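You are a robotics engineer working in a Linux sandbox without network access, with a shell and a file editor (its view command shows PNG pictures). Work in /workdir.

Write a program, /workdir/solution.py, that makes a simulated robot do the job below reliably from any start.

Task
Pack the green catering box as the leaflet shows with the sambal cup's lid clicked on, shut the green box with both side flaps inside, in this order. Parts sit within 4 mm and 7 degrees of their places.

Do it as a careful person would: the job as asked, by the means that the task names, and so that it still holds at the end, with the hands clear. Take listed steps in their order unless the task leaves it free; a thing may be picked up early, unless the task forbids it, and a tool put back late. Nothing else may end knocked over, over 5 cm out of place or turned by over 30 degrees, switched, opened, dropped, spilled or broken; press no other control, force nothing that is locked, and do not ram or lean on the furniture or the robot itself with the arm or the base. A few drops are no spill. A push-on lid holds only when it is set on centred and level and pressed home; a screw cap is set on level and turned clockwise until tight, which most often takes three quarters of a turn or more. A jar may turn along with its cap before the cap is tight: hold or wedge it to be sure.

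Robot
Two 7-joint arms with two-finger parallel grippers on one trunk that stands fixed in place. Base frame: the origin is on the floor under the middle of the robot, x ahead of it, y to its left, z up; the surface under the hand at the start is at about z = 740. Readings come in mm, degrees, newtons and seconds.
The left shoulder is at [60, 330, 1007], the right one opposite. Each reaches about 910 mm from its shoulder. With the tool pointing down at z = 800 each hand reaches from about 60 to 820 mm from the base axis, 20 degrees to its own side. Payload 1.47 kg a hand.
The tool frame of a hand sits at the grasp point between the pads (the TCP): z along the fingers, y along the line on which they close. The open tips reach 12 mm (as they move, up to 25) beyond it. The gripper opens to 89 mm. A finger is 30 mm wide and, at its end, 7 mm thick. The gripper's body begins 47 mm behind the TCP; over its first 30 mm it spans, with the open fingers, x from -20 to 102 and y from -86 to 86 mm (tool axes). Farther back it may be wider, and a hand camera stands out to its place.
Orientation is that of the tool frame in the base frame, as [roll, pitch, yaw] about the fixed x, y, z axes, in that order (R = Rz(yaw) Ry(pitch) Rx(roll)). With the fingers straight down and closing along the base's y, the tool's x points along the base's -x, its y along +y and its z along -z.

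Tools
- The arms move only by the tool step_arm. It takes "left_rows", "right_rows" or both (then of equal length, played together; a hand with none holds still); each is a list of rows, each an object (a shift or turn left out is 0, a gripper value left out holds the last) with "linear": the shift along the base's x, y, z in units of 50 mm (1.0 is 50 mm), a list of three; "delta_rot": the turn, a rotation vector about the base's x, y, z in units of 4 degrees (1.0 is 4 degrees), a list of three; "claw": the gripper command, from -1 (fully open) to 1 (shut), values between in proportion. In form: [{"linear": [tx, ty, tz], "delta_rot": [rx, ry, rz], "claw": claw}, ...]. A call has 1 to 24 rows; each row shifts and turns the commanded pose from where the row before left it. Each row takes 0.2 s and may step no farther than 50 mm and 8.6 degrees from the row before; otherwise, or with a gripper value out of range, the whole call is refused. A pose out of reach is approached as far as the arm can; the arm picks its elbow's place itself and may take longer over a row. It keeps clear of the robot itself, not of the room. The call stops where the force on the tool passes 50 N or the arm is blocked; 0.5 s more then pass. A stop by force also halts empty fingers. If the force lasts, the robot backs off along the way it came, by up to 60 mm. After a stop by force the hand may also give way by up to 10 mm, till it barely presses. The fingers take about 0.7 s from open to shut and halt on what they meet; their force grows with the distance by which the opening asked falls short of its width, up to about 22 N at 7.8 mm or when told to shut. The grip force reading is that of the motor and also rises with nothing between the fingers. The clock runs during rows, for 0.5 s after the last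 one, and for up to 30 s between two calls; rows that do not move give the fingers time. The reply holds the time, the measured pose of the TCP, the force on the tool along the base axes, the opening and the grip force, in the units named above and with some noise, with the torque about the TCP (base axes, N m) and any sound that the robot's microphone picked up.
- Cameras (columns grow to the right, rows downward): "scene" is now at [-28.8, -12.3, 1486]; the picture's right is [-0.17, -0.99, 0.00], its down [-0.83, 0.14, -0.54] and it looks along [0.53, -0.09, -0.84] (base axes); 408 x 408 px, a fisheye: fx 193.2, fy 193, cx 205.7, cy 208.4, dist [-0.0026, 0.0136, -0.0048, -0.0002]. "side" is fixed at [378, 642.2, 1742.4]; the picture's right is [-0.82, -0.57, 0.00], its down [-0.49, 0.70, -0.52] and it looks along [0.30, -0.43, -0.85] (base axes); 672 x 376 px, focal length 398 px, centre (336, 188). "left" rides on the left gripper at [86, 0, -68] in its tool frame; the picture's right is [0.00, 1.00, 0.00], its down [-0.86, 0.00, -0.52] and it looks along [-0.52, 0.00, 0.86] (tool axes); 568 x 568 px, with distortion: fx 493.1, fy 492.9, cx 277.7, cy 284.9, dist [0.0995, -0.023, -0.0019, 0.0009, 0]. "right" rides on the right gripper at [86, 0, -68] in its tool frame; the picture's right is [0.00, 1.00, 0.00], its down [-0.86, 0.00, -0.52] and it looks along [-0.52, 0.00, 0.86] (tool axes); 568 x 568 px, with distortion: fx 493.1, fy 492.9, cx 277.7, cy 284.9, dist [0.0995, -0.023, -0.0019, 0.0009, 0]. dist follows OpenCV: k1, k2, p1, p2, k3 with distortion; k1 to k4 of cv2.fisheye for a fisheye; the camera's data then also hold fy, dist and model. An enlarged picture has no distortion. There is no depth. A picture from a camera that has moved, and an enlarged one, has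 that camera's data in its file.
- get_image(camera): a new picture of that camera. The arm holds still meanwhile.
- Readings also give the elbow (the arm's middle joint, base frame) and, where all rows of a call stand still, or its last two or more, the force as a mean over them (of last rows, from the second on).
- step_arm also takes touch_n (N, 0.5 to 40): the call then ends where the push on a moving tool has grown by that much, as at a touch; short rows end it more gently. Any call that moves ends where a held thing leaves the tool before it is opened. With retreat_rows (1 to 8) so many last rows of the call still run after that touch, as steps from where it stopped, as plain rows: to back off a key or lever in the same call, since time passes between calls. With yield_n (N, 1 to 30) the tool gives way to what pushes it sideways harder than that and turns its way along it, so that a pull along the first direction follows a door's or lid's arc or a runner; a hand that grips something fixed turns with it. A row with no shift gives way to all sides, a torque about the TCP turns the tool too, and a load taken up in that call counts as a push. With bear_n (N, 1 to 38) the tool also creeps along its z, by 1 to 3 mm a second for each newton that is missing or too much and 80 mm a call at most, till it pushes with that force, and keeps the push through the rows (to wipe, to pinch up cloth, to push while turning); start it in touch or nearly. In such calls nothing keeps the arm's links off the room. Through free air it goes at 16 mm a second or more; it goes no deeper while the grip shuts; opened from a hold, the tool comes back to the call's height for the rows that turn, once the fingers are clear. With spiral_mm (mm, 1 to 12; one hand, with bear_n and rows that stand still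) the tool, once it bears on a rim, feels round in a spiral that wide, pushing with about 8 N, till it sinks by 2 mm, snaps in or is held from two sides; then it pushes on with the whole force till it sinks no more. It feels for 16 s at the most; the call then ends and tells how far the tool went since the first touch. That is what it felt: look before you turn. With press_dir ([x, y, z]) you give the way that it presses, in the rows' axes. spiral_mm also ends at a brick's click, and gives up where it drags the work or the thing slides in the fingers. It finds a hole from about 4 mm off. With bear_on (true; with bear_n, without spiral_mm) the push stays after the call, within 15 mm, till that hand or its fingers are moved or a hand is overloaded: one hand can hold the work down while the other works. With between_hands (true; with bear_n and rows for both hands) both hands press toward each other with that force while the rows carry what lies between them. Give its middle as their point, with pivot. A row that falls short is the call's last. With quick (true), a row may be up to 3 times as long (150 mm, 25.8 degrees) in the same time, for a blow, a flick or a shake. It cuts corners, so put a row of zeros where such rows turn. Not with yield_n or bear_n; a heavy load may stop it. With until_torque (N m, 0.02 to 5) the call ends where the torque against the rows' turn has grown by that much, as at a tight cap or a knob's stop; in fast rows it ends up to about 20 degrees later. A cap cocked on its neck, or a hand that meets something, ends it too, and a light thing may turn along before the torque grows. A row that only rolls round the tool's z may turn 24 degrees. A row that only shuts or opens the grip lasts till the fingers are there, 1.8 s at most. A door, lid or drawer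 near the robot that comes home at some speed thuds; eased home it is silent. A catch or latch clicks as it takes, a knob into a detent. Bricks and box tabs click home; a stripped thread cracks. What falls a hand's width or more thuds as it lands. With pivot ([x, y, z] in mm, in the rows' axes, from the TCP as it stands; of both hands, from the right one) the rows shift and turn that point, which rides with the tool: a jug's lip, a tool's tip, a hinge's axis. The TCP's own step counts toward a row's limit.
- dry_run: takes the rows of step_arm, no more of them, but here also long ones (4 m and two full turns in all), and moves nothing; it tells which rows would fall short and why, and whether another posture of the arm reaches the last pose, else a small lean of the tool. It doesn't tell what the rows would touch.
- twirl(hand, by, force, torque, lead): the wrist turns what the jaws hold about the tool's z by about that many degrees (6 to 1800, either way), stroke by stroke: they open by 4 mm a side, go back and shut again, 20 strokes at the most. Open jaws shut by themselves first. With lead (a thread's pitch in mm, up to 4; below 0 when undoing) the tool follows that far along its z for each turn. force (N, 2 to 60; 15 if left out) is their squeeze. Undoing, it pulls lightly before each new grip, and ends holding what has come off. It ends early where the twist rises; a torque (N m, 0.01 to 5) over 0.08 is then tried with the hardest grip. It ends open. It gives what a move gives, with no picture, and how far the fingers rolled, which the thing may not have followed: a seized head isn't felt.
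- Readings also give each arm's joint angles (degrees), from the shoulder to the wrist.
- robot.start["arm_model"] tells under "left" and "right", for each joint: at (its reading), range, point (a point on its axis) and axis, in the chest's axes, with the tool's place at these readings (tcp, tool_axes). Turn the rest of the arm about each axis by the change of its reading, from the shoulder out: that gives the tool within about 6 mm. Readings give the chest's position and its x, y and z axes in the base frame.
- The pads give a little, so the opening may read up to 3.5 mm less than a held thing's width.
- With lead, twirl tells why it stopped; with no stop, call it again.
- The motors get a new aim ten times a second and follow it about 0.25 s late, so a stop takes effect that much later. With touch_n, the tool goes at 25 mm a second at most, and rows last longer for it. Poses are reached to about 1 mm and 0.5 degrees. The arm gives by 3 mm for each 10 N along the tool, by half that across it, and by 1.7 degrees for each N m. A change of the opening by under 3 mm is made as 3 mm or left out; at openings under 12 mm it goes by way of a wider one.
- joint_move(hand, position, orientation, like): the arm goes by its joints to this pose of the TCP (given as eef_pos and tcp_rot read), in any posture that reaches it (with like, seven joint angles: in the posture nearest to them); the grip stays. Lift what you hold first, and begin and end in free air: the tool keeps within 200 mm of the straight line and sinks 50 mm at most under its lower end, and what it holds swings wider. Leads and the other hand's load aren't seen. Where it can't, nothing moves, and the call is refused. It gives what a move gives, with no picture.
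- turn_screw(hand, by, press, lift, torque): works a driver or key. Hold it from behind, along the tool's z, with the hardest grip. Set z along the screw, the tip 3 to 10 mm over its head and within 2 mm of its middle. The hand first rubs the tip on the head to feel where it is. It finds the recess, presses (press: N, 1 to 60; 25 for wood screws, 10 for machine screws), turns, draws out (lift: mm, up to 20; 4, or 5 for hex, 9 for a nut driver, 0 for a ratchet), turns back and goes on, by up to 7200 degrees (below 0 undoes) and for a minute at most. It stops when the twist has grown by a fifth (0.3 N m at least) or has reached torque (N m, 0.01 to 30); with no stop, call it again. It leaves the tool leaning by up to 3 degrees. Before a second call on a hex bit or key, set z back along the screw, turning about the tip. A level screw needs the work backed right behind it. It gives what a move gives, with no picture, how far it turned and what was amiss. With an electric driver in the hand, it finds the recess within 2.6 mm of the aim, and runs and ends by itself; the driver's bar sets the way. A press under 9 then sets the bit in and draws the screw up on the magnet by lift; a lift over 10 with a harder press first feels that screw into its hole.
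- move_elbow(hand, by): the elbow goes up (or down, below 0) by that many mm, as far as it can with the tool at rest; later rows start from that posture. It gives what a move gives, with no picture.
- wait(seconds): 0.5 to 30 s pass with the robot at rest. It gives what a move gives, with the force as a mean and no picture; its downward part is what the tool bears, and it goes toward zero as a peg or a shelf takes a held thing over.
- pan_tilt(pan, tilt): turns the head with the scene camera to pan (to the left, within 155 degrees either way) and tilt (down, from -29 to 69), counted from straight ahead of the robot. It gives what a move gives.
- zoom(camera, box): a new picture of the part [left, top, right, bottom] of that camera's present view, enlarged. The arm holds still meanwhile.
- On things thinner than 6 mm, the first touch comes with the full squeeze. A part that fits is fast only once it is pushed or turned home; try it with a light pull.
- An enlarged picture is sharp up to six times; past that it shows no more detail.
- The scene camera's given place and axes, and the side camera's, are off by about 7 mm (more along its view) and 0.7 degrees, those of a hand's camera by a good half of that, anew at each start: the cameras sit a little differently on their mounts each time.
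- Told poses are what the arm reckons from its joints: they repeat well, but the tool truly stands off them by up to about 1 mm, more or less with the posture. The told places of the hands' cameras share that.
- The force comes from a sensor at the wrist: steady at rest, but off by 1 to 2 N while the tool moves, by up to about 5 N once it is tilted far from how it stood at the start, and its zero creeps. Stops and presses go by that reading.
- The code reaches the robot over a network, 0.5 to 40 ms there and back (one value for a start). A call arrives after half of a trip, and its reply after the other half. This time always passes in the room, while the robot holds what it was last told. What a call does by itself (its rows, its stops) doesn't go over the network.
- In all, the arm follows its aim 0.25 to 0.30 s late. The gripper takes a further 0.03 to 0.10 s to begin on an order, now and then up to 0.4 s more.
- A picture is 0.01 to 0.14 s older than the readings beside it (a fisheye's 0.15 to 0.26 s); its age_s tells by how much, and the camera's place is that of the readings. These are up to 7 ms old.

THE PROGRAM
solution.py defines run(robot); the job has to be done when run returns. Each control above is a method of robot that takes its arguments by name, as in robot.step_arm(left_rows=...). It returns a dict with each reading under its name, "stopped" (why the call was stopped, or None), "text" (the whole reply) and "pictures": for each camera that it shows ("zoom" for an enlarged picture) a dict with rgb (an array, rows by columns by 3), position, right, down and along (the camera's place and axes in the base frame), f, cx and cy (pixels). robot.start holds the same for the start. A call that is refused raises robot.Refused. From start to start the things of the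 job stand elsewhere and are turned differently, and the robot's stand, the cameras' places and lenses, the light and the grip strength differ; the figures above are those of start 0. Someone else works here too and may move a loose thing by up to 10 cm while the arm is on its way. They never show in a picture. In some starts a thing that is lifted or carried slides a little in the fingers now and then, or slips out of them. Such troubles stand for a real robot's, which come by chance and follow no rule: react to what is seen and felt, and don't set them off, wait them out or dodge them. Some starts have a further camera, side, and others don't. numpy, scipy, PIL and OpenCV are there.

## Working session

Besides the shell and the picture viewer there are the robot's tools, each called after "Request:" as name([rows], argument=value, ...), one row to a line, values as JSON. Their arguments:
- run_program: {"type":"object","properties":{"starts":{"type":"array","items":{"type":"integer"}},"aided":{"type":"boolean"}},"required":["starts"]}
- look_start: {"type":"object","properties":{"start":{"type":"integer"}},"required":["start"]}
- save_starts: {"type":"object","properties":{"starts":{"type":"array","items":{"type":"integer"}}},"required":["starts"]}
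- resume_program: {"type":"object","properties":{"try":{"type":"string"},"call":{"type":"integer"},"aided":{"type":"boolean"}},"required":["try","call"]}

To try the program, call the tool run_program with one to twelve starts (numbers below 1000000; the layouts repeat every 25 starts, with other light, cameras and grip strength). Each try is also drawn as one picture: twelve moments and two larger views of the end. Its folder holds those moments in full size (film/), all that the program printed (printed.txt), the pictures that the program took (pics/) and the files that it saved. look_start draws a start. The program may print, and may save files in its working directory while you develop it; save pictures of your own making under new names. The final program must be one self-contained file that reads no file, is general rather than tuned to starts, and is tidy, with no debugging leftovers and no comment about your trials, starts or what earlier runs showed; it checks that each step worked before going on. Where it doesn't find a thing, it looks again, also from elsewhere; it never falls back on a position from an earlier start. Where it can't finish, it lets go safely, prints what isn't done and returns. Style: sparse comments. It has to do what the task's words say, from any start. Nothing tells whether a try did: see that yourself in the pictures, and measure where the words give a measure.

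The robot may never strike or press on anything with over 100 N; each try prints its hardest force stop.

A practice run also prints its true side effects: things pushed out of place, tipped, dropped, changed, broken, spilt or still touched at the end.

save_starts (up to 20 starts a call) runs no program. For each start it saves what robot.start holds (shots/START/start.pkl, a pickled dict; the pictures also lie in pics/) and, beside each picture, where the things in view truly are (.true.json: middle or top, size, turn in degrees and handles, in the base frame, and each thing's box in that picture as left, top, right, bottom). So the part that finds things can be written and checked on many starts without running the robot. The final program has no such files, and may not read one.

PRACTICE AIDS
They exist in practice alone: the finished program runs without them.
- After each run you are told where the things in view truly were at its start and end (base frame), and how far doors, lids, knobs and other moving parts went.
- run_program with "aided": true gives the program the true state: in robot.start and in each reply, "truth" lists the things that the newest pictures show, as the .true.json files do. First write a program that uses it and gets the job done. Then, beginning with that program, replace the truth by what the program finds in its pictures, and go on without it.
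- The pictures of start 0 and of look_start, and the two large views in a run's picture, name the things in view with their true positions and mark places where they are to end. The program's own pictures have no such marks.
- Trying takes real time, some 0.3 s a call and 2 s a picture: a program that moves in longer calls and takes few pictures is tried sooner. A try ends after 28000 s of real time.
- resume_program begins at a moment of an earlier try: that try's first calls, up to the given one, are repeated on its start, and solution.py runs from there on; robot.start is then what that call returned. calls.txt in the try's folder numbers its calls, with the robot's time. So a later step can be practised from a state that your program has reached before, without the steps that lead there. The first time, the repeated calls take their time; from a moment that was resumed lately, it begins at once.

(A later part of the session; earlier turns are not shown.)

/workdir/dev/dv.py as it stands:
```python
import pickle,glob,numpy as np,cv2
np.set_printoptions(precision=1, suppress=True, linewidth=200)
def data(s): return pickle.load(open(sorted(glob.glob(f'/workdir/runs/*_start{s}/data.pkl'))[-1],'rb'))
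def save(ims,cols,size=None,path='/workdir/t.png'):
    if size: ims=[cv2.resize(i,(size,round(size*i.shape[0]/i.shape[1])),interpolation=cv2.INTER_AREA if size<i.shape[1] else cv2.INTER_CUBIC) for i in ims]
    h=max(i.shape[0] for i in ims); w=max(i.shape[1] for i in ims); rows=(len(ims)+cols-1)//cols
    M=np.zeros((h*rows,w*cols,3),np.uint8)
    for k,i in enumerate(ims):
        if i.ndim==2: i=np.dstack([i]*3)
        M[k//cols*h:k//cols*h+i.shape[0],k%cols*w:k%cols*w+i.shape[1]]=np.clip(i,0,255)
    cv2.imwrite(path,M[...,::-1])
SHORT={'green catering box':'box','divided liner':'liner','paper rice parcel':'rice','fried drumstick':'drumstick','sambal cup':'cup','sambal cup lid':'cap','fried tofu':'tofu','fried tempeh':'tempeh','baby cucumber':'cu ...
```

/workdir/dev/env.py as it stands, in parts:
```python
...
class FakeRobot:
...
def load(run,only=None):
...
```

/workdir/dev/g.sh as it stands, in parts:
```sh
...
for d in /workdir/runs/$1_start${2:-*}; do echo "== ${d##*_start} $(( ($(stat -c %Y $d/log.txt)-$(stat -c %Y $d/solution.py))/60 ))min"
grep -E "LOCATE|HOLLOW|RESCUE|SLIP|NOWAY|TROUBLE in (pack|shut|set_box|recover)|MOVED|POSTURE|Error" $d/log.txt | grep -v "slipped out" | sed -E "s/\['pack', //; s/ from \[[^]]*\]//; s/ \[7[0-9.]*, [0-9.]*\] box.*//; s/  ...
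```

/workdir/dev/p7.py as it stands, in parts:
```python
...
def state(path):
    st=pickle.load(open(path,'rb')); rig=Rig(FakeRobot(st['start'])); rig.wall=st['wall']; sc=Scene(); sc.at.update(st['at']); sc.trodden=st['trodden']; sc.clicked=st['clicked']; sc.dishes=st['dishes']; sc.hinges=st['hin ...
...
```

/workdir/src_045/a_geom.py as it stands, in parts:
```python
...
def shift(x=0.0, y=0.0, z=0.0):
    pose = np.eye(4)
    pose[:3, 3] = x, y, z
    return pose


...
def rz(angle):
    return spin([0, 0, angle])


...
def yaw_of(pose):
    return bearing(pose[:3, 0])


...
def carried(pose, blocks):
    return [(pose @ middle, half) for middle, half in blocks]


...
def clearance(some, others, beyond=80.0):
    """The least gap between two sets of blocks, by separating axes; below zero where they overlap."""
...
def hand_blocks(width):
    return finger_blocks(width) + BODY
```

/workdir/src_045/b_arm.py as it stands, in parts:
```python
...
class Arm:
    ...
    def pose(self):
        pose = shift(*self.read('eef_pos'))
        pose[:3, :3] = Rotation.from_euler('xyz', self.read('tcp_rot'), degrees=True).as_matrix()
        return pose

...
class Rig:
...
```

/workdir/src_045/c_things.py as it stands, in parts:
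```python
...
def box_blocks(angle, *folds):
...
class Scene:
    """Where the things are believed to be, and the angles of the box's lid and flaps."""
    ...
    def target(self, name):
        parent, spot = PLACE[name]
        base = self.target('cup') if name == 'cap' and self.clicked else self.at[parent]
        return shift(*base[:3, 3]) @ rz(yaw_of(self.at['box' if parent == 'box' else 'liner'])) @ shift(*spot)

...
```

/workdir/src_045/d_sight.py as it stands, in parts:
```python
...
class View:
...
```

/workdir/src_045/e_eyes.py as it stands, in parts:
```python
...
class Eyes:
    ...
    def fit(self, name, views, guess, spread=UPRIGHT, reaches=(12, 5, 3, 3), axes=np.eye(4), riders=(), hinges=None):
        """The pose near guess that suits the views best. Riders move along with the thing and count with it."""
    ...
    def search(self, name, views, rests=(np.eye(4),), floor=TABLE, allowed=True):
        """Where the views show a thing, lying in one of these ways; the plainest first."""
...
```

```bash
cd /workdir; grep -nE -B9 -A12 "STOP" runs/047_start27/log.txt | cut -c1-170 | head -40; ls runs/047_start27/*.pkl; cat runs/045_start27/pics/094_right.json | tr -d ' \n' | cut -c1-700
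```

```text
16-[18 24] set_box
17-[18 24] take box
18-[21 50]   fit box [8] 0.95 moved 0.5 err [ 0.6 -0.6 -0.5] -0.2 [104.5   1.7  -0.3]
19-[24 54]   fit box [9, 8] 0.91 moved 0.6 err [ 0.8 -0.1 -0.5] -0.1 [104.2   2.1   0.3]
20-[31 61]   grip 0 0.5 23.3
21-[32 62]   took left 0/0 cost 12 width 0.5 force 23.4
22-[32 62] bring left
23-[36 69]   held 11 err [-0.4  0.5  3.4] 0.1 tilt 0 0.5 23.3 J3 5.1
24-[40 73] put left
25:[41 74] STOP step_arm stopped in row 2 (left hand): the force on the tool changed by as much as was asked; the commanded pose now lies on the row's line, as far along 
26-[42 74]   held 12 err [-0.5  0.4  3.2] -0.8 tilt 0 0.5 23.1 J3 5.5
27-[45 76]   held 13 err [-0.4  0.4  3.2] -0.9 tilt 0 24.0 0.0 J3 5.5
28-[46 78] look_round_box
29-[60 98]   fit box [14, 15, 16, 17, 18, 19] 0.76 moved 1.0 err [-0.  -0.3 -0.5] -0.4 [105.3   0.8   0.7]
30-[60 98]   fit liner [0, 1, 2, 3, 4, 5, 6, 7] 0.95 moved 0.3 err [-1.   0.1 -0. ] -0.4 
31-[60 98]   fit cap [0, 1, 2, 3, 4, 5, 6, 7] 0.92 moved 0.0 err [ 0.3  0.7 -0. ]  
32-[60 98]   fit cup [0, 1, 2, 3, 4, 5, 6, 7] 0.94 moved 0.0 err [ 0.5  0.2 -0. ]  
33-[60 98]   fit tofu [0, 1, 2, 3, 4, 5, 6, 7] 0.92 moved 0.0 err [ 0.3 -1.2  0.5] -0.2 
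34-[60 98]   fit drumstick [0, 1, 2, 3, 4, 5, 6, 7] 0.95 moved 0.0 err [-1.2  0.3 -0. ] -0.1 
35-[60 98] calibrate
36-[60 98]   mounts [ 1.3  2.6 -6.4 -1.6 -3.1  0. ] [ 2.1  0.7  8.8 -2.9 -0.1  4.1] err [ 0.2 -1.  -0.5] -0.4
37-[60 98] pack liner
38-[60 98] take liner
39-[63 107]   fit liner [20] 0.89 moved 1.0 err [-0.1  0.2 -0. ] -0.3 
40-[66 110]   fit liner [21] 0.77 moved 1.1 err [-0.7 -0.6 -0. ] -0.4 
41-[67 111]   MOVED liner [543.0, 384.0, 753.0] -> [504.0, 378.0, 753.0] -61.0 0 pack/take
42-[68 113]   MOVED liner [504.0, 378.0, 753.0] -> [479.0, 373.0, 753.0] -61.0 0 pack/take
43:[68 113] STOP step_arm stopped in row 4 (left hand): the force on the tool changed by as much as was asked; the commanded pose now lies on the row's line, as far along
44-[69 114] TROUBLE in take stopped in row 4 (left hand): the force on the tool changed by as much as was asked; the commanded pose now lies on the row's line, as far alo
45-[69 114] TROUBLE in pack stopped in row 4 (left hand): the force on the tool changed by as much as was asked; the commanded pose now lies on the row's line, as far alo
46-[69 114] recover
47-[70 115] unload left
48-[70 115] unload right
49-[70 115] hunt liner
50-[75 124]   search liner 2 0.93 err [-0.1  0.1  0. ] 0.5
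51-[83 141]   LOCATE liner [24, 25, 26, 27] 0.97 tilt 0 true 0 err [-1.5  0.5  0. ] in False
52-[83 141] pack liner
53-[83 141] take liner
54-[85 147]   fit liner [28] 0.93 moved 2.0 err [0.4 0.2 0. ] 0.5 
55-[88 151]   fit liner [29] 0.83 moved 1.4 err [-0.5 -0.9 -0. ] 0.5 
runs/047_start27/shots.pkl
runs/047_start27/state_118.pkl
runs/047_start27/state_159.pkl
runs/047_start27/state_218.pkl
runs/047_start27/state_255.pkl
{"position":[368.5,-0.7,1147.3],"right":[0.8911,0.4539,0.0037],"down":[0.4539,-0.8911,0.0005],"along":[0.0035,0.0011,-1.0],"f":493.1,"cx":277.7,"cy":284.9,"fy":492.9,"dist":[0.0995,-0.023,-0.0019,0.0009,0],"model":"radial","age_s":0.038}
```

```bash
cd /workdir; export OMP_NUM_THREADS=1 OPENBLAS_NUM_THREADS=1; cat >> dev/env.py <<'E'
def loadpics(run,state,names,width=88.9):
    import json,pickle,glob
    st=pickle.load(open(state,'rb')); rig=Rig(FakeRobot(st['start'])); V={}
    for a,(m,t,g) in zip(rig.arms,st['mounts']): a.mount,a.told_mount,a.grey=m,t,g
    for n in names:
        f=glob.glob(f'/workdir/runs/{run}/pics/{n:03d}_*.json')[0]; p=json.load(open(f)); p['rgb']=cv2.imread(f[:-4]+'png')[...,::-1]
        arm=getattr(rig,f.split('_')[-1][:-5]); rig.state[arm.name+'_grip_width']=width; V[n]=View(arm,p); V[n].near=[]; V[n].index=n
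    return rig,V,st
E
cat > dev/h4.py <<'E'
from env import *
rig,V,st=loadpics('045_start27','../runs/047_start27/state_118.pkl',[80,82,85,89,92,94,203,205,248,250,252,256,259])
sc=Scene(); eyes=Eyes(rig,sc); box=shift(370,0,740)@rz(-90); sc.at['box']=box
for h in (105,112,120,130):
    f=eyes.fit('box',[V[n] for n in (80,82,85,89,92,94)],box,hinges=np.array([h,0,0.])); print(h,f'{f.agreement:.2f}',f.pose[:3,3],yaw_of(f.pose).round(1),f.hinges)
for h in (105,112,120,130):
    f=eyes.fit('box',[V[n] for n in (203,205)],box,hinges=np.array([h,0,0.])); print(h,f'{f.agreement:.2f}',f.pose[:3,3],yaw_of(f.pose).round(1),f.hinges)
for n,p in (('liner',(0,0,0)),): sc.at['liner']=sc.target('liner'); sc.at['rice']=sc.target('rice'); sc.at['drumstick']=sc.target('drumstick')
for h in (105,112,120,130):
  sc.hinges=np.array([h,0,0.])
  for ns in ((248,250),(248,250,252,256,259)):
    f=eyes.search('box',[V[n] for n in ns])[0]; print('search',h,f'{f.agreement:.2f} {f.shown:.2f}',f.pose[:3,3],yaw_of(f.pose).round(1),f.hinges)
    f=eyes.fit('box',[V[n] for n in ns],box); print('fit',h,f'{f.agreement:.2f} {f.shown:.2f}',f.pose[:3,3],yaw_of(f.pose).round(1),f.hinges)
E
cd dev; timeout 300 python3 h4.py
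```

```text
105 0.59 [369.8  -0.5 740. ] -89.9 [105.7  -4.1  -3.8]
112 0.74 [369.7  -0.6 740. ] -89.9 [118.6  -1.   -0.1]
120 0.80 [369.7  -0.6 740. ] -89.9 [121.3   0.4   0.9]
130 0.80 [369.7  -0.6 740. ] -89.9 [121.3   0.4   0.9]
105 0.90 [370.4  -0.7 740. ] -89.8 [115.3  -1.6  -2.2]
112 0.91 [370.4  -0.7 740. ] -89.8 [117.7   0.6  -1.1]
120 0.91 [370.3  -0.8 740. ] -89.8 [119.2   2.   -0.4]
130 0.90 [370.3  -0.8 740. ] -89.8 [121.6   0.9   0.8]
search 105 0.27 0.85 [499.2  67.5 740. ] 86.6 [103.1  -7.7  -0. ]
fit 105 0.58 0.97 [354.3   7.4 740. ] -93.3 [116.7  -2.7  -2.9]
search 105 0.19 0.63 [480.1   1.3 740. ] -92.4 [102.1   0.9  -0.8]
fit 105 0.58 0.96 [354.2   7.7 740. ] -93.2 [113.1  -4.3  -3.8]
search 112 0.26 0.81 [501.7 112.7 740. ] 86.7 [103.1  -7.1  -0. ]
fit 112 0.65 0.94 [354.2   7.5 740. ] -93.3 [123.9  -2.4  -0.5]
search 112 0.20 0.67 [480.2   0.9 740. ] -92.8 [113.7   0.1   0.3]
fit 112 0.61 0.94 [354.2   7.7 740. ] -93.2 [122.6  -3.   -2. ]
search 120 0.23 0.81 [502.  116.4 740. ] 86.8 [124.3   4.1   0. ]
fit 120 0.94 0.91 [354.    7.6 740. ] -93.3 [129.5   0.4   0.9]
search 120 0.20 0.70 [480.3   0.2 740. ] -93.4 [124.6  -0.4   0.3]
fit 120 0.95 0.91 [354.    7.7 740. ] -93.3 [129.5   0.3   0.6]
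search 130 0.26 1.00 [498.   48.4 740. ] 86.8 [156.4  -0.2   0.3]
fit 130 0.94 0.91 [354.    7.6 740. ] -93.3 [129.5   0.4   0.9]
search 130 0.20 1.00 [497.7  43.4 740. ] 86.7 [156.4  -6.2  -0.1]
fit 130 0.95 0.91 [354.    7.7 740. ] -93.3 [129.5   0.3   0.6]
```

```bash
cd /workdir; export OMP_NUM_THREADS=1 OPENBLAS_NUM_THREADS=1; cat > dev/h4.py <<'E'
from env import *
rig,V,st=loadpics('045_start27','../runs/047_start27/state_118.pkl',[43,45,48,50,209,217,223,231,232,236])
sc=Scene(); eyes=Eyes(rig,sc); box=shift(370,0,740)@rz(-90); sc.at['box']=box
for n in (209,217,223,231,232,236):
    v=V[n]; v.width=88.9 if n in (209,232) else 60 if n<230 else 39
    f=eyes.fit('box',[v],box,hinges=np.array([121,0,0.])); print(n,f'{f.agreement:.2f}',f.pose[:3,3],yaw_of(f.pose).round(1),f.hinges,'tool',v.tool[:3,3],v.tool[:3,2],v.tool[:3,0],[round(clearance(carried(v.tool,hand_blocks(v.width)),carried(box,box_blocks(h,0,0)))) for h in (105,115,121)])
for ns in ((43,45),(48,),(50,)):
    f=eyes.search('box',[V[n] for n in (43,45)])[0]; 
    for h in (105,120):
        g=eyes.fit('box',[V[n] for n in ns],f.pose,hinges=np.array([h,0,0.])); print(ns,f'{g.agreement:.2f}',g.pose[:3,3],yaw_of(g.pose).round(1),g.hinges)
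E
cd dev; timeout 300 python3 h4.py
```

```text
209 0.91 [368.6  -1.3 740. ] -90.1 [121.1   0.    0.2] tool [ 463.  -177.8  915.9] [ 0.5  0.7 -0.6] [0.3 0.4 0.8] [32, 51, 60]
217 0.67 [370.9  -1.9 740. ] -89.9 [121.9   0.   -0.4] tool [532.1 -83.7 854.7] [-0.3 -0.  -0.9] [ 0.9  0.1 -0.3] [29, 24, 10]
223 0.62 [377.5   9.1 740. ] -93.9 [121.   0.   0.] tool [535.  -85.1 782.6] [-0.3 -0.  -0.9] [ 0.9  0.  -0.3] [45, 24, 9]
231 0.36 [371.1 -27.6 740. ] -93.4 [121.4   0.    0. ] tool [345.6  -3.7 855. ] [-0.  -0.3 -0.9] [ 0.   0.9 -0.3] [30, 30, 30]
232 0.86 [358.    8.8 740. ] -93.0 [129.1   0.8   0.7] tool [ 430.6  311.  1167. ] [ 0.  -0.2 -1. ] [ 0.   1.  -0.2] [80, 80, 80]
236 0.37 [355.3   6.9 740. ] -92.5 [127.3   0.   -0.9] tool [534.8 -85.  855.1] [-0.3 -0.  -0.9] [ 0.9  0.  -0.3] [30, 27, 13]
(43, 45) 0.57 [402.1 105.9 740. ] 19.7 [107.7  -3.2  -2.3]
(43, 45) 0.96 [402.2 105.8 740. ] 19.6 [119.4   0.6   0.2]
(48,) 0.75 [401.9 105.6 740. ] 19.7 [111.3  -2.2  -0.8]
(48,) 0.96 [402.1 105.5 740. ] 19.6 [119.    0.4   0.9]
(50,) 0.69 [402.5 105.9 740. ] 19.7 [109.5  -2.7  -1.6]
(50,) 0.96 [402.6 105.8 740. ] 19.6 [119.    0.3  -0. ]
```

```bash
cd /workdir
for f in runs/0{2[3-9],3*,4*}_start*/log.txt; do grep -H "MOVED" $f | grep -vE "recover|rescue|hunt|unload" | awk '{print $1,$4,$NF}' | sed -E 's/runs.//; s/.log.txt:\[/ /' | sort -u -k3,4 ; done | awk '{print $1,$3,$4}' | awk '{k=$2" "$3; c[k]++; l[k]=l[k]" "$1} END{for(k in c) print c[k],k,substr(l[k],1,90)}' | sort -rn | head -30; grep -h SLIP runs/0{2[3-9],3*,40}_start*/log.txt | awk '{print $4}' | sort | uniq -c; ls -d runs/0{2[3-9],3*,40}_start* | wc -l
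```

```text
12 liner pack/bring  036_start10 036_start11 036_start12 036_start13 036_start14 036_start15 036_start16 036_s
12 drumstick pack/bring  036_start10 036_start11 036_start12 036_start13 036_start14 036_start15 036_start16 036_s
12 box set_box/bring  036_start10 036_start11 036_start12 036_start13 036_start14 036_start15 036_start16 036_s
11 rice pack/bring  036_start10 036_start11 036_start12 036_start14 036_start15 036_start16 036_start19 036_s
10 cap pack/bring  036_start10 036_start11 036_start12 036_start15 036_start16 036_start19 036_start2 036_st
9 cup pack/bring  036_start10 036_start11 036_start12 036_start15 036_start16 036_start19 036_start2 036_st
7 tofu pack/bring  036_start10 036_start15 036_start16 036_start19 036_start2 036_start5 036_start9
6 tempeh pack/bring  036_start10 036_start15 036_start16 036_start19 036_start2 036_start5
6 cucumber pack/bring  036_start10 036_start15 036_start16 036_start19 036_start2 036_start5
4 liner pack/take  036_start10 040_start13 042_start21 047_start27
3 tofu 1  043_start0 043_start1 043_start6
3 tofu 0  043_start0 043_start1 043_start6
1 rice pack/set_aside/bring  036_start13
1 liner set_box/set_aside/bring  036_start5
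1 drumstick pack/take  036_start19
1 cup pack/take  040_start16
1 cup pack/put/click  036_start11
      1 box
      1 cap
      3 cucumber
      1 cup
      8 drumstick
      3 liner
     10 rice
      1 tempeh
      2 tofu
60
```

```bash
cd /workdir/dev; export OMP_NUM_THREADS=1 OPENBLAS_NUM_THREADS=1; cat v9.py; timeout 200 python3 v9.py rice:044_start24:73 rice:044_start24:74 rice:044_start24:81 rice:044_start24:82 rice:044_start24:84 tempeh:044_start22:154 tempeh:044_start22:155 tempeh:044_start22:162 tempeh:044_start22:163 tempeh:044_start22:165 cucumber:044_start22:180 cucumber:044_start22:181 cucumber:044_start22:188 cucumber:044_start22:189 cucumber:044_start22:190 drumstick:044_start23:37 drumstick:044_start23:38 drumstick:044_start23:39
```

```text
exec(open('/workdir/dev/env.py').read())
# v9.py name half run:idx ...  enlarged, contrast-stretched crops
ims=[]; L={}; args=sys.argv[1:]
for a in args:
    name,run,i=a.split(':')
    if run not in L: L[run]=load(run,[int(b.split(':')[2]) for b in args if b.split(':')[1]==run])
    rig,V=L[run]; v=V[int(i)]; v.arm.mount=v.s['mount']; z=4; c=np.array(v.s['truth'][name]['centre'])
    half=int(0.62*max(SIZE[name])*493/norm(v.camera[:3,3]-c))
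    ims.append(crop(v,c,half,bright(v,z,0.9),z))
save(ims,int(os.environ.get('C',5)),int(os.environ.get('S',310)))
```

View /workdir/t.png

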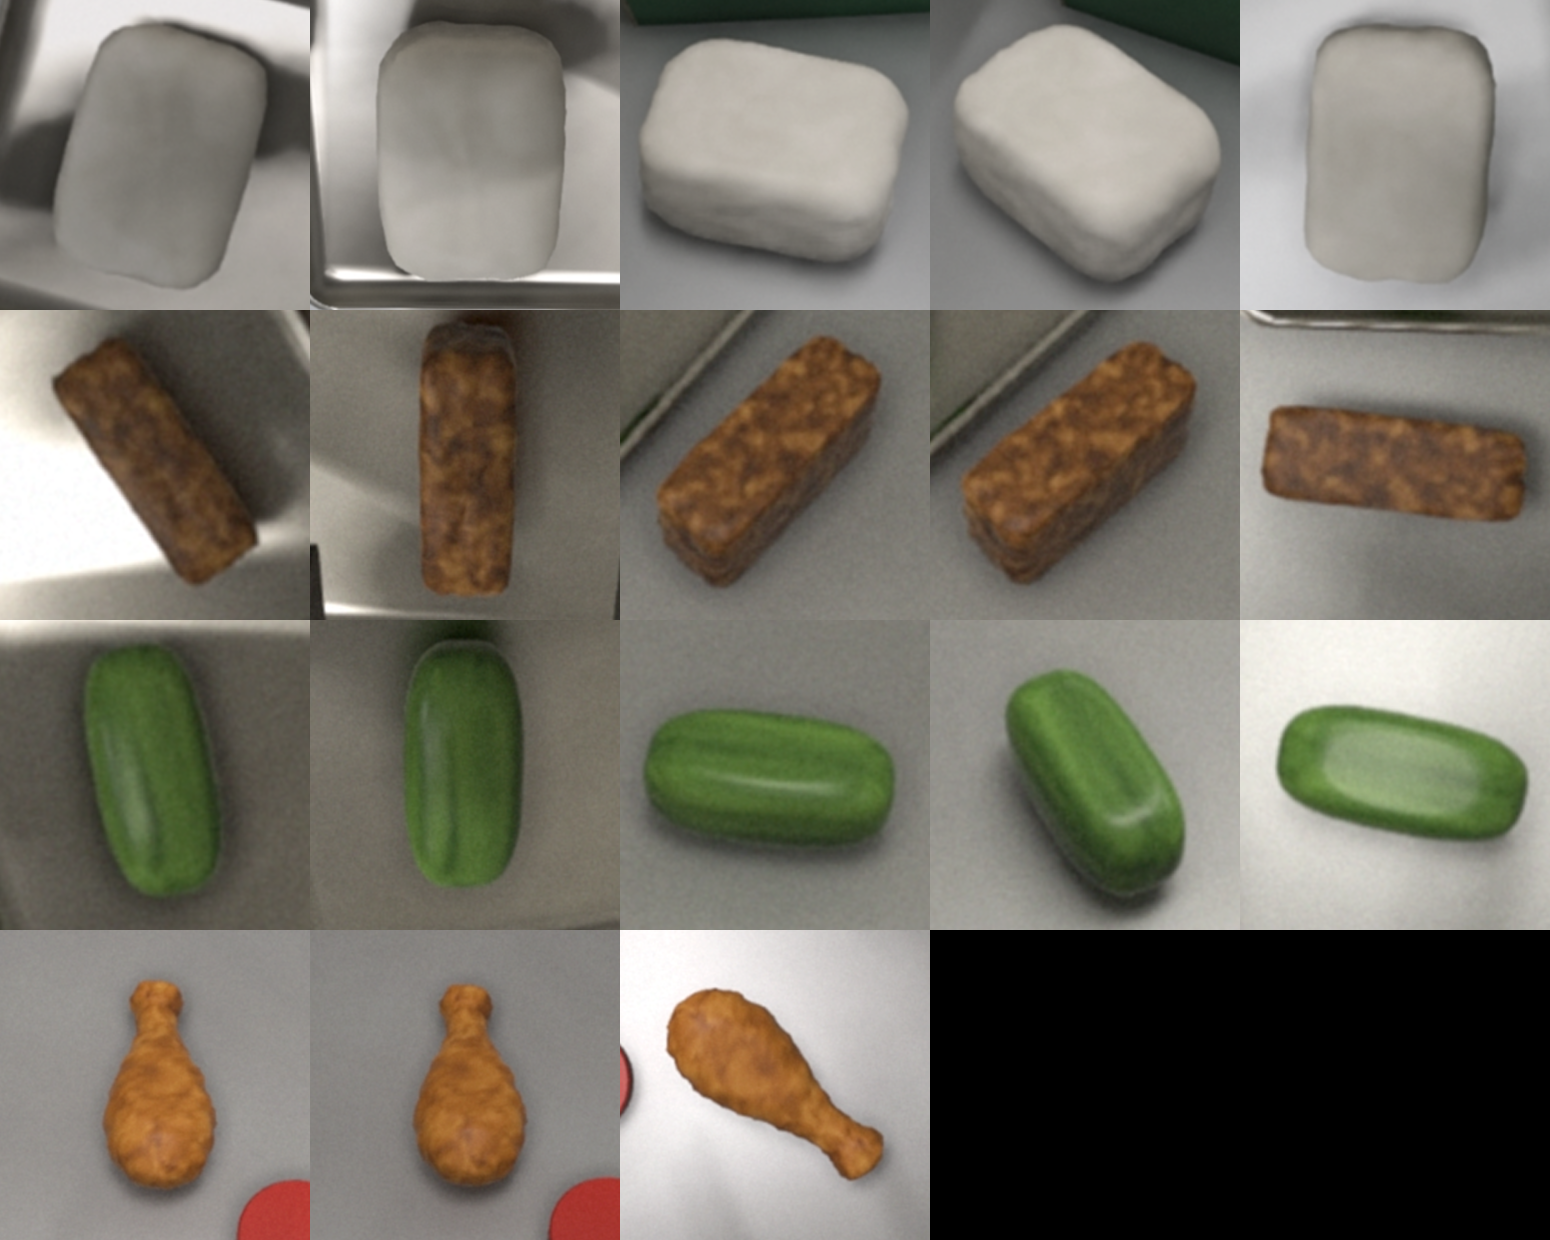

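```bash
cd /workdir; grep -H SLIP runs/0{2[3-9],3*,40}_start*/log.txt | sed -E "s/runs.//; s/.log.txt:\[[0-9]+ [0-9]+\] +SLIP//; s/\['[a-z_]*', //; s/from \[[^]]*\] //; s/ box.*//; s/\.0([], ])/\1/g; s/  +/ /g" | cut -c1-140; echo; grep -H SLIP runs/04[24]_start*/log.txt | sed -E 's/.*SLIP ([a-z]+).*tilt ([0-9None]+).*/\1 \2/' | sort | awk '{l[$1]=l[$1]" "$2} END{for(k in l) print k,l[k]}'
```

```text
024_start1 cucumber 'put'] at [ 495.5 -167.2 812.1] lies {'name': 'baby cucumber', 'centre': [541, -151, 753], 'size': [55, 26, 25], 'yaw': 
024_start7 tempeh 'put'] at [ 408. -157.6 812. ] lies {'name': 'fried tempeh', 'centre': [455, -165, 756], 'size': [21, 57, 32], 'yaw': -97,
024_start9 tofu 'take'] at [ 652.5 -272.4 758.4] lies {'name': 'fried tofu', 'centre': [651, -272, 771], 'size': [27, 56, 29], 'yaw': -96, '
032_start1 rice 'bring'] at [703.1 418.4 782.7] lies [702, 418, 764] -81 tilt 0 [744, 784]
032_start1 rice 'bring'] at [711.8 360.7 782.7] lies [710, 361, 764] -79 tilt 0 [744, 784]
032_start1 rice 'bring'] at [709.8 362.3 786.4] lies [709, 362, 764] -78 tilt 0 [744, 784]
032_start1 rice 'bring'] at [709.2 362.8 787.8] lies [707, 363, 764] -77 tilt 0 [744, 784]
032_start5 rice 'bring'] at [728.8 374.8 789.7] lies [727, 374, 764] -87 tilt 0 [744, 784]
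032_start5 rice 'bring'] at [726. 375.3 781. ] lies [726, 376, 764] -86 tilt 0 [744, 784]
033_start1 rice 'bring'] at [703.1 418.9 813.4] lies [703, 389, 764] -39 tilt 0 [744, 784]
033_start1 rice 'bring'] at [441.1 217.2 811.9] lies [466, 254, 760] -129 tilt 0 [740, 780]
033_start5 cucumber 'bring'] at [ 466.9 -245. 811.7] lies [539, -260, 752] 70 tilt 0 [740, 765]
036_start12 cap 'bring'] at [ 445.4 -192.8 812.1] lies [513, -208, 745] -15 tilt 180 [740, 750]
036_start14
036_start14 rice 'bring'] at [451.2 98.3 812.8] lies [482, 110, 760] 166 tilt 0 [740, 780]
036_start19 drumstick 'bring'] at [537.4 230.1 812.4] lies [602, 275, 756] -41 tilt 0 [740, 772]
036_start2 drumstick 'bring'] at [467.8 106.8 812.6] lies [453, 165, 752] -83 tilt 146 [718, 787]
036_start2 drumstick 'bring'] at [455.9 162.8 811.4] lies [445, 163, 752] -75 tilt 167 [724, 780]
036_start2 cup 'bring'] at [539.1 -85.1 811. ] lies [524, -131, 755] 150 tilt 0 [740, 770]
036_start7 rice 'bring'] at [454. 132.9 811.3] lies [448, 147, 760] 91 tilt 0 [740, 780]
036_start9 liner 'bring'] at [457. 225.8 812.2] lies [457, 224, 753] -151 tilt 0 [740, 766]
036_start9 tofu 'bring'] at [ 410.3 -109.7 811.8] lies [411, -165, 754] -93 tilt 0 [740, 769]
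040_start12 liner 'bring'] at [476.5 331.9 812.4] lies [477, 332, 753] 107 tilt 0 [740, 766]
040_start12 liner 'bring'] at [461.7 315.9 812.6] lies [462, 320, 753] -82 tilt 0 [740, 766]
040_start20 drumstick 'bring'] at [518.6 147.6 811.6] lies [518, 175, 758] -97 tilt 74 [728, 787]
040_start20 drumstick 'bring'] at [523.2 174.9 811.2] lies [525, 178, 758] -87 tilt 74 [728, 787]
040_start20 drumstick 'bring'] at [529.3 178.2 811.3] lies [529, 182, 758] -78 tilt 74 [728, 787]
040_start20 drumstick 'bring'] at [534.9 183. 811.7] lies [534, 186, 758] -71 tilt 74 [728, 787]
040_start20 drumstick 'bring'] at [539.1 187.5 811.9] lies [560, 207, 756] -64 tilt 0 [740, 772]
040_start20 cucumber 'put'] at [413.5 32.7 758.7] lies [411, 31, 756] 79 tilt 0 [743, 768]

cucumber  0 0 179 74 77 98
cap  0 0 0 0 164
rice  0 0 0 107 177 180 180 82
drumstick  0 0 0 0 167
box  0
tempeh  179 179 89 90 90 90 90
cup  0 0 180 33 85 85
tofu  0 0 0 0 91 93 93 93 93 93
```

```bash
cd /workdir; for s in 22 23 24 3 7 9; do grep -E "RESULT (cucu|temp)" runs/044_start$s/log.txt | sed -E 's/ l\[.*//' | tr '\n' ' '; echo; done; grep -nE "cucumber|nudge|slide|BEFORE|AFTER|ALL|inspect" runs/044_start22/log.txt | tail -16 | cut -c1-150; cat dev/ed.py
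```

```text
[753 906]   RESULT temp[ 0.2 -1.  -1.5]5 believed [0.9 4.9] [888 1066]   RESULT cucu[-1.4 -1.2 -1. ]-0 believed [0.8 0. ] 

[971 1316]   RESULT temp[ 0.9 -1.2 -1.5]-1 believed [0.9 0.7] [1108 1484]   RESULT cucu[ 0.3 -1.3 -1. ]-1 believed [0.2 1.8] 
[649 822]   RESULT temp[ 0.7 -1.9 -1.5]4 believed [1.5 2.6] [746 943]   RESULT cucu[ 0.1 -0.5 -1. ]-3 believed [2.  2.7] 
[871 1076]   RESULT temp[-1.3 -0.8 -1.5]4 believed [0.9 4.7] [1023 1262]   RESULT cucu[-1.7 -0.2 -1. ]-7 believed [2.7 4.8] 
[858 1109]   RESULT temp[ 1.2  0.  -1.5]0 believed [0.9 0.5] [989 1273]   RESULT cucu[ 0.6 -1.2 -1. ]-5 believed [0.8 5.6] 
528:[815 982]   fit cucumber [198] 0.65 moved 0.4 err [-1.9 -0.   0. ] -0.8 
532:[820 986]   BEFORE cucu[-2.4  1.8 14. ]-0 tilt 179 box [431.0, 1.0, 769.0] -90.0 line[-0.  -1.  -0.5]-1 lid -9.7 hand r 180/-12
534:[823 988]   AFTER cucu[-1.4 -3.2 -1. ]-1 tilt 179 box [431.0, 1.0, 769.0] -90.0 line[-0.  -2.  -0.5]0 lid -9.8 hand r 180/-12
535:[824 990] inspect
545:[829 997]   fit cucumber [201, 202] 0.79 moved 3.0 err [-1.5  0.8  0.5] -0.2 
546:[829 997] slide rice
548:[847 1020] nudge tempeh
549:[847 1020] slide cucumber
551:[861 1034] inspect
561:[866 1042]   fit cucumber [203, 204] 0.92 moved 2.4 err [-0.7 -0.3  0.5] -0.3 
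562:[866 1042] nudge tempeh
563:[866 1042] slide cucumber
565:[883 1059] inspect
575:[888 1066]   fit cucumber [205, 206] 0.93 moved 1.8 err [-0.6 -0.9  0.5] -0.3 
576:[888 1066] nudge tempeh
577:[888 1066]   ALL line[-0.  -1.  -0.5]0 drum[-0.9  0.5 -0.5]-1 rice[-0.2  0.3 -1.5]0 cup[-0.4 -0.5 -1.5] cap[-0.4 -0.5 -0.5] tofu[ 0.6 -1.  -1. ]3 
def sub(path,old,new):
    path='/workdir/'+path; s=open(path).read(); assert s.count(old)==1,(path,old,s.count(old)); open(path,'w').write(s.replace(old,new))
def between(path,a,b,new):
    path='/workdir/'+path; s=open(path).read(); i=s.index(a); j=s.index(b,i) if b else len(s); open(path,'w').write(s[:i]+new+s[j:])
```

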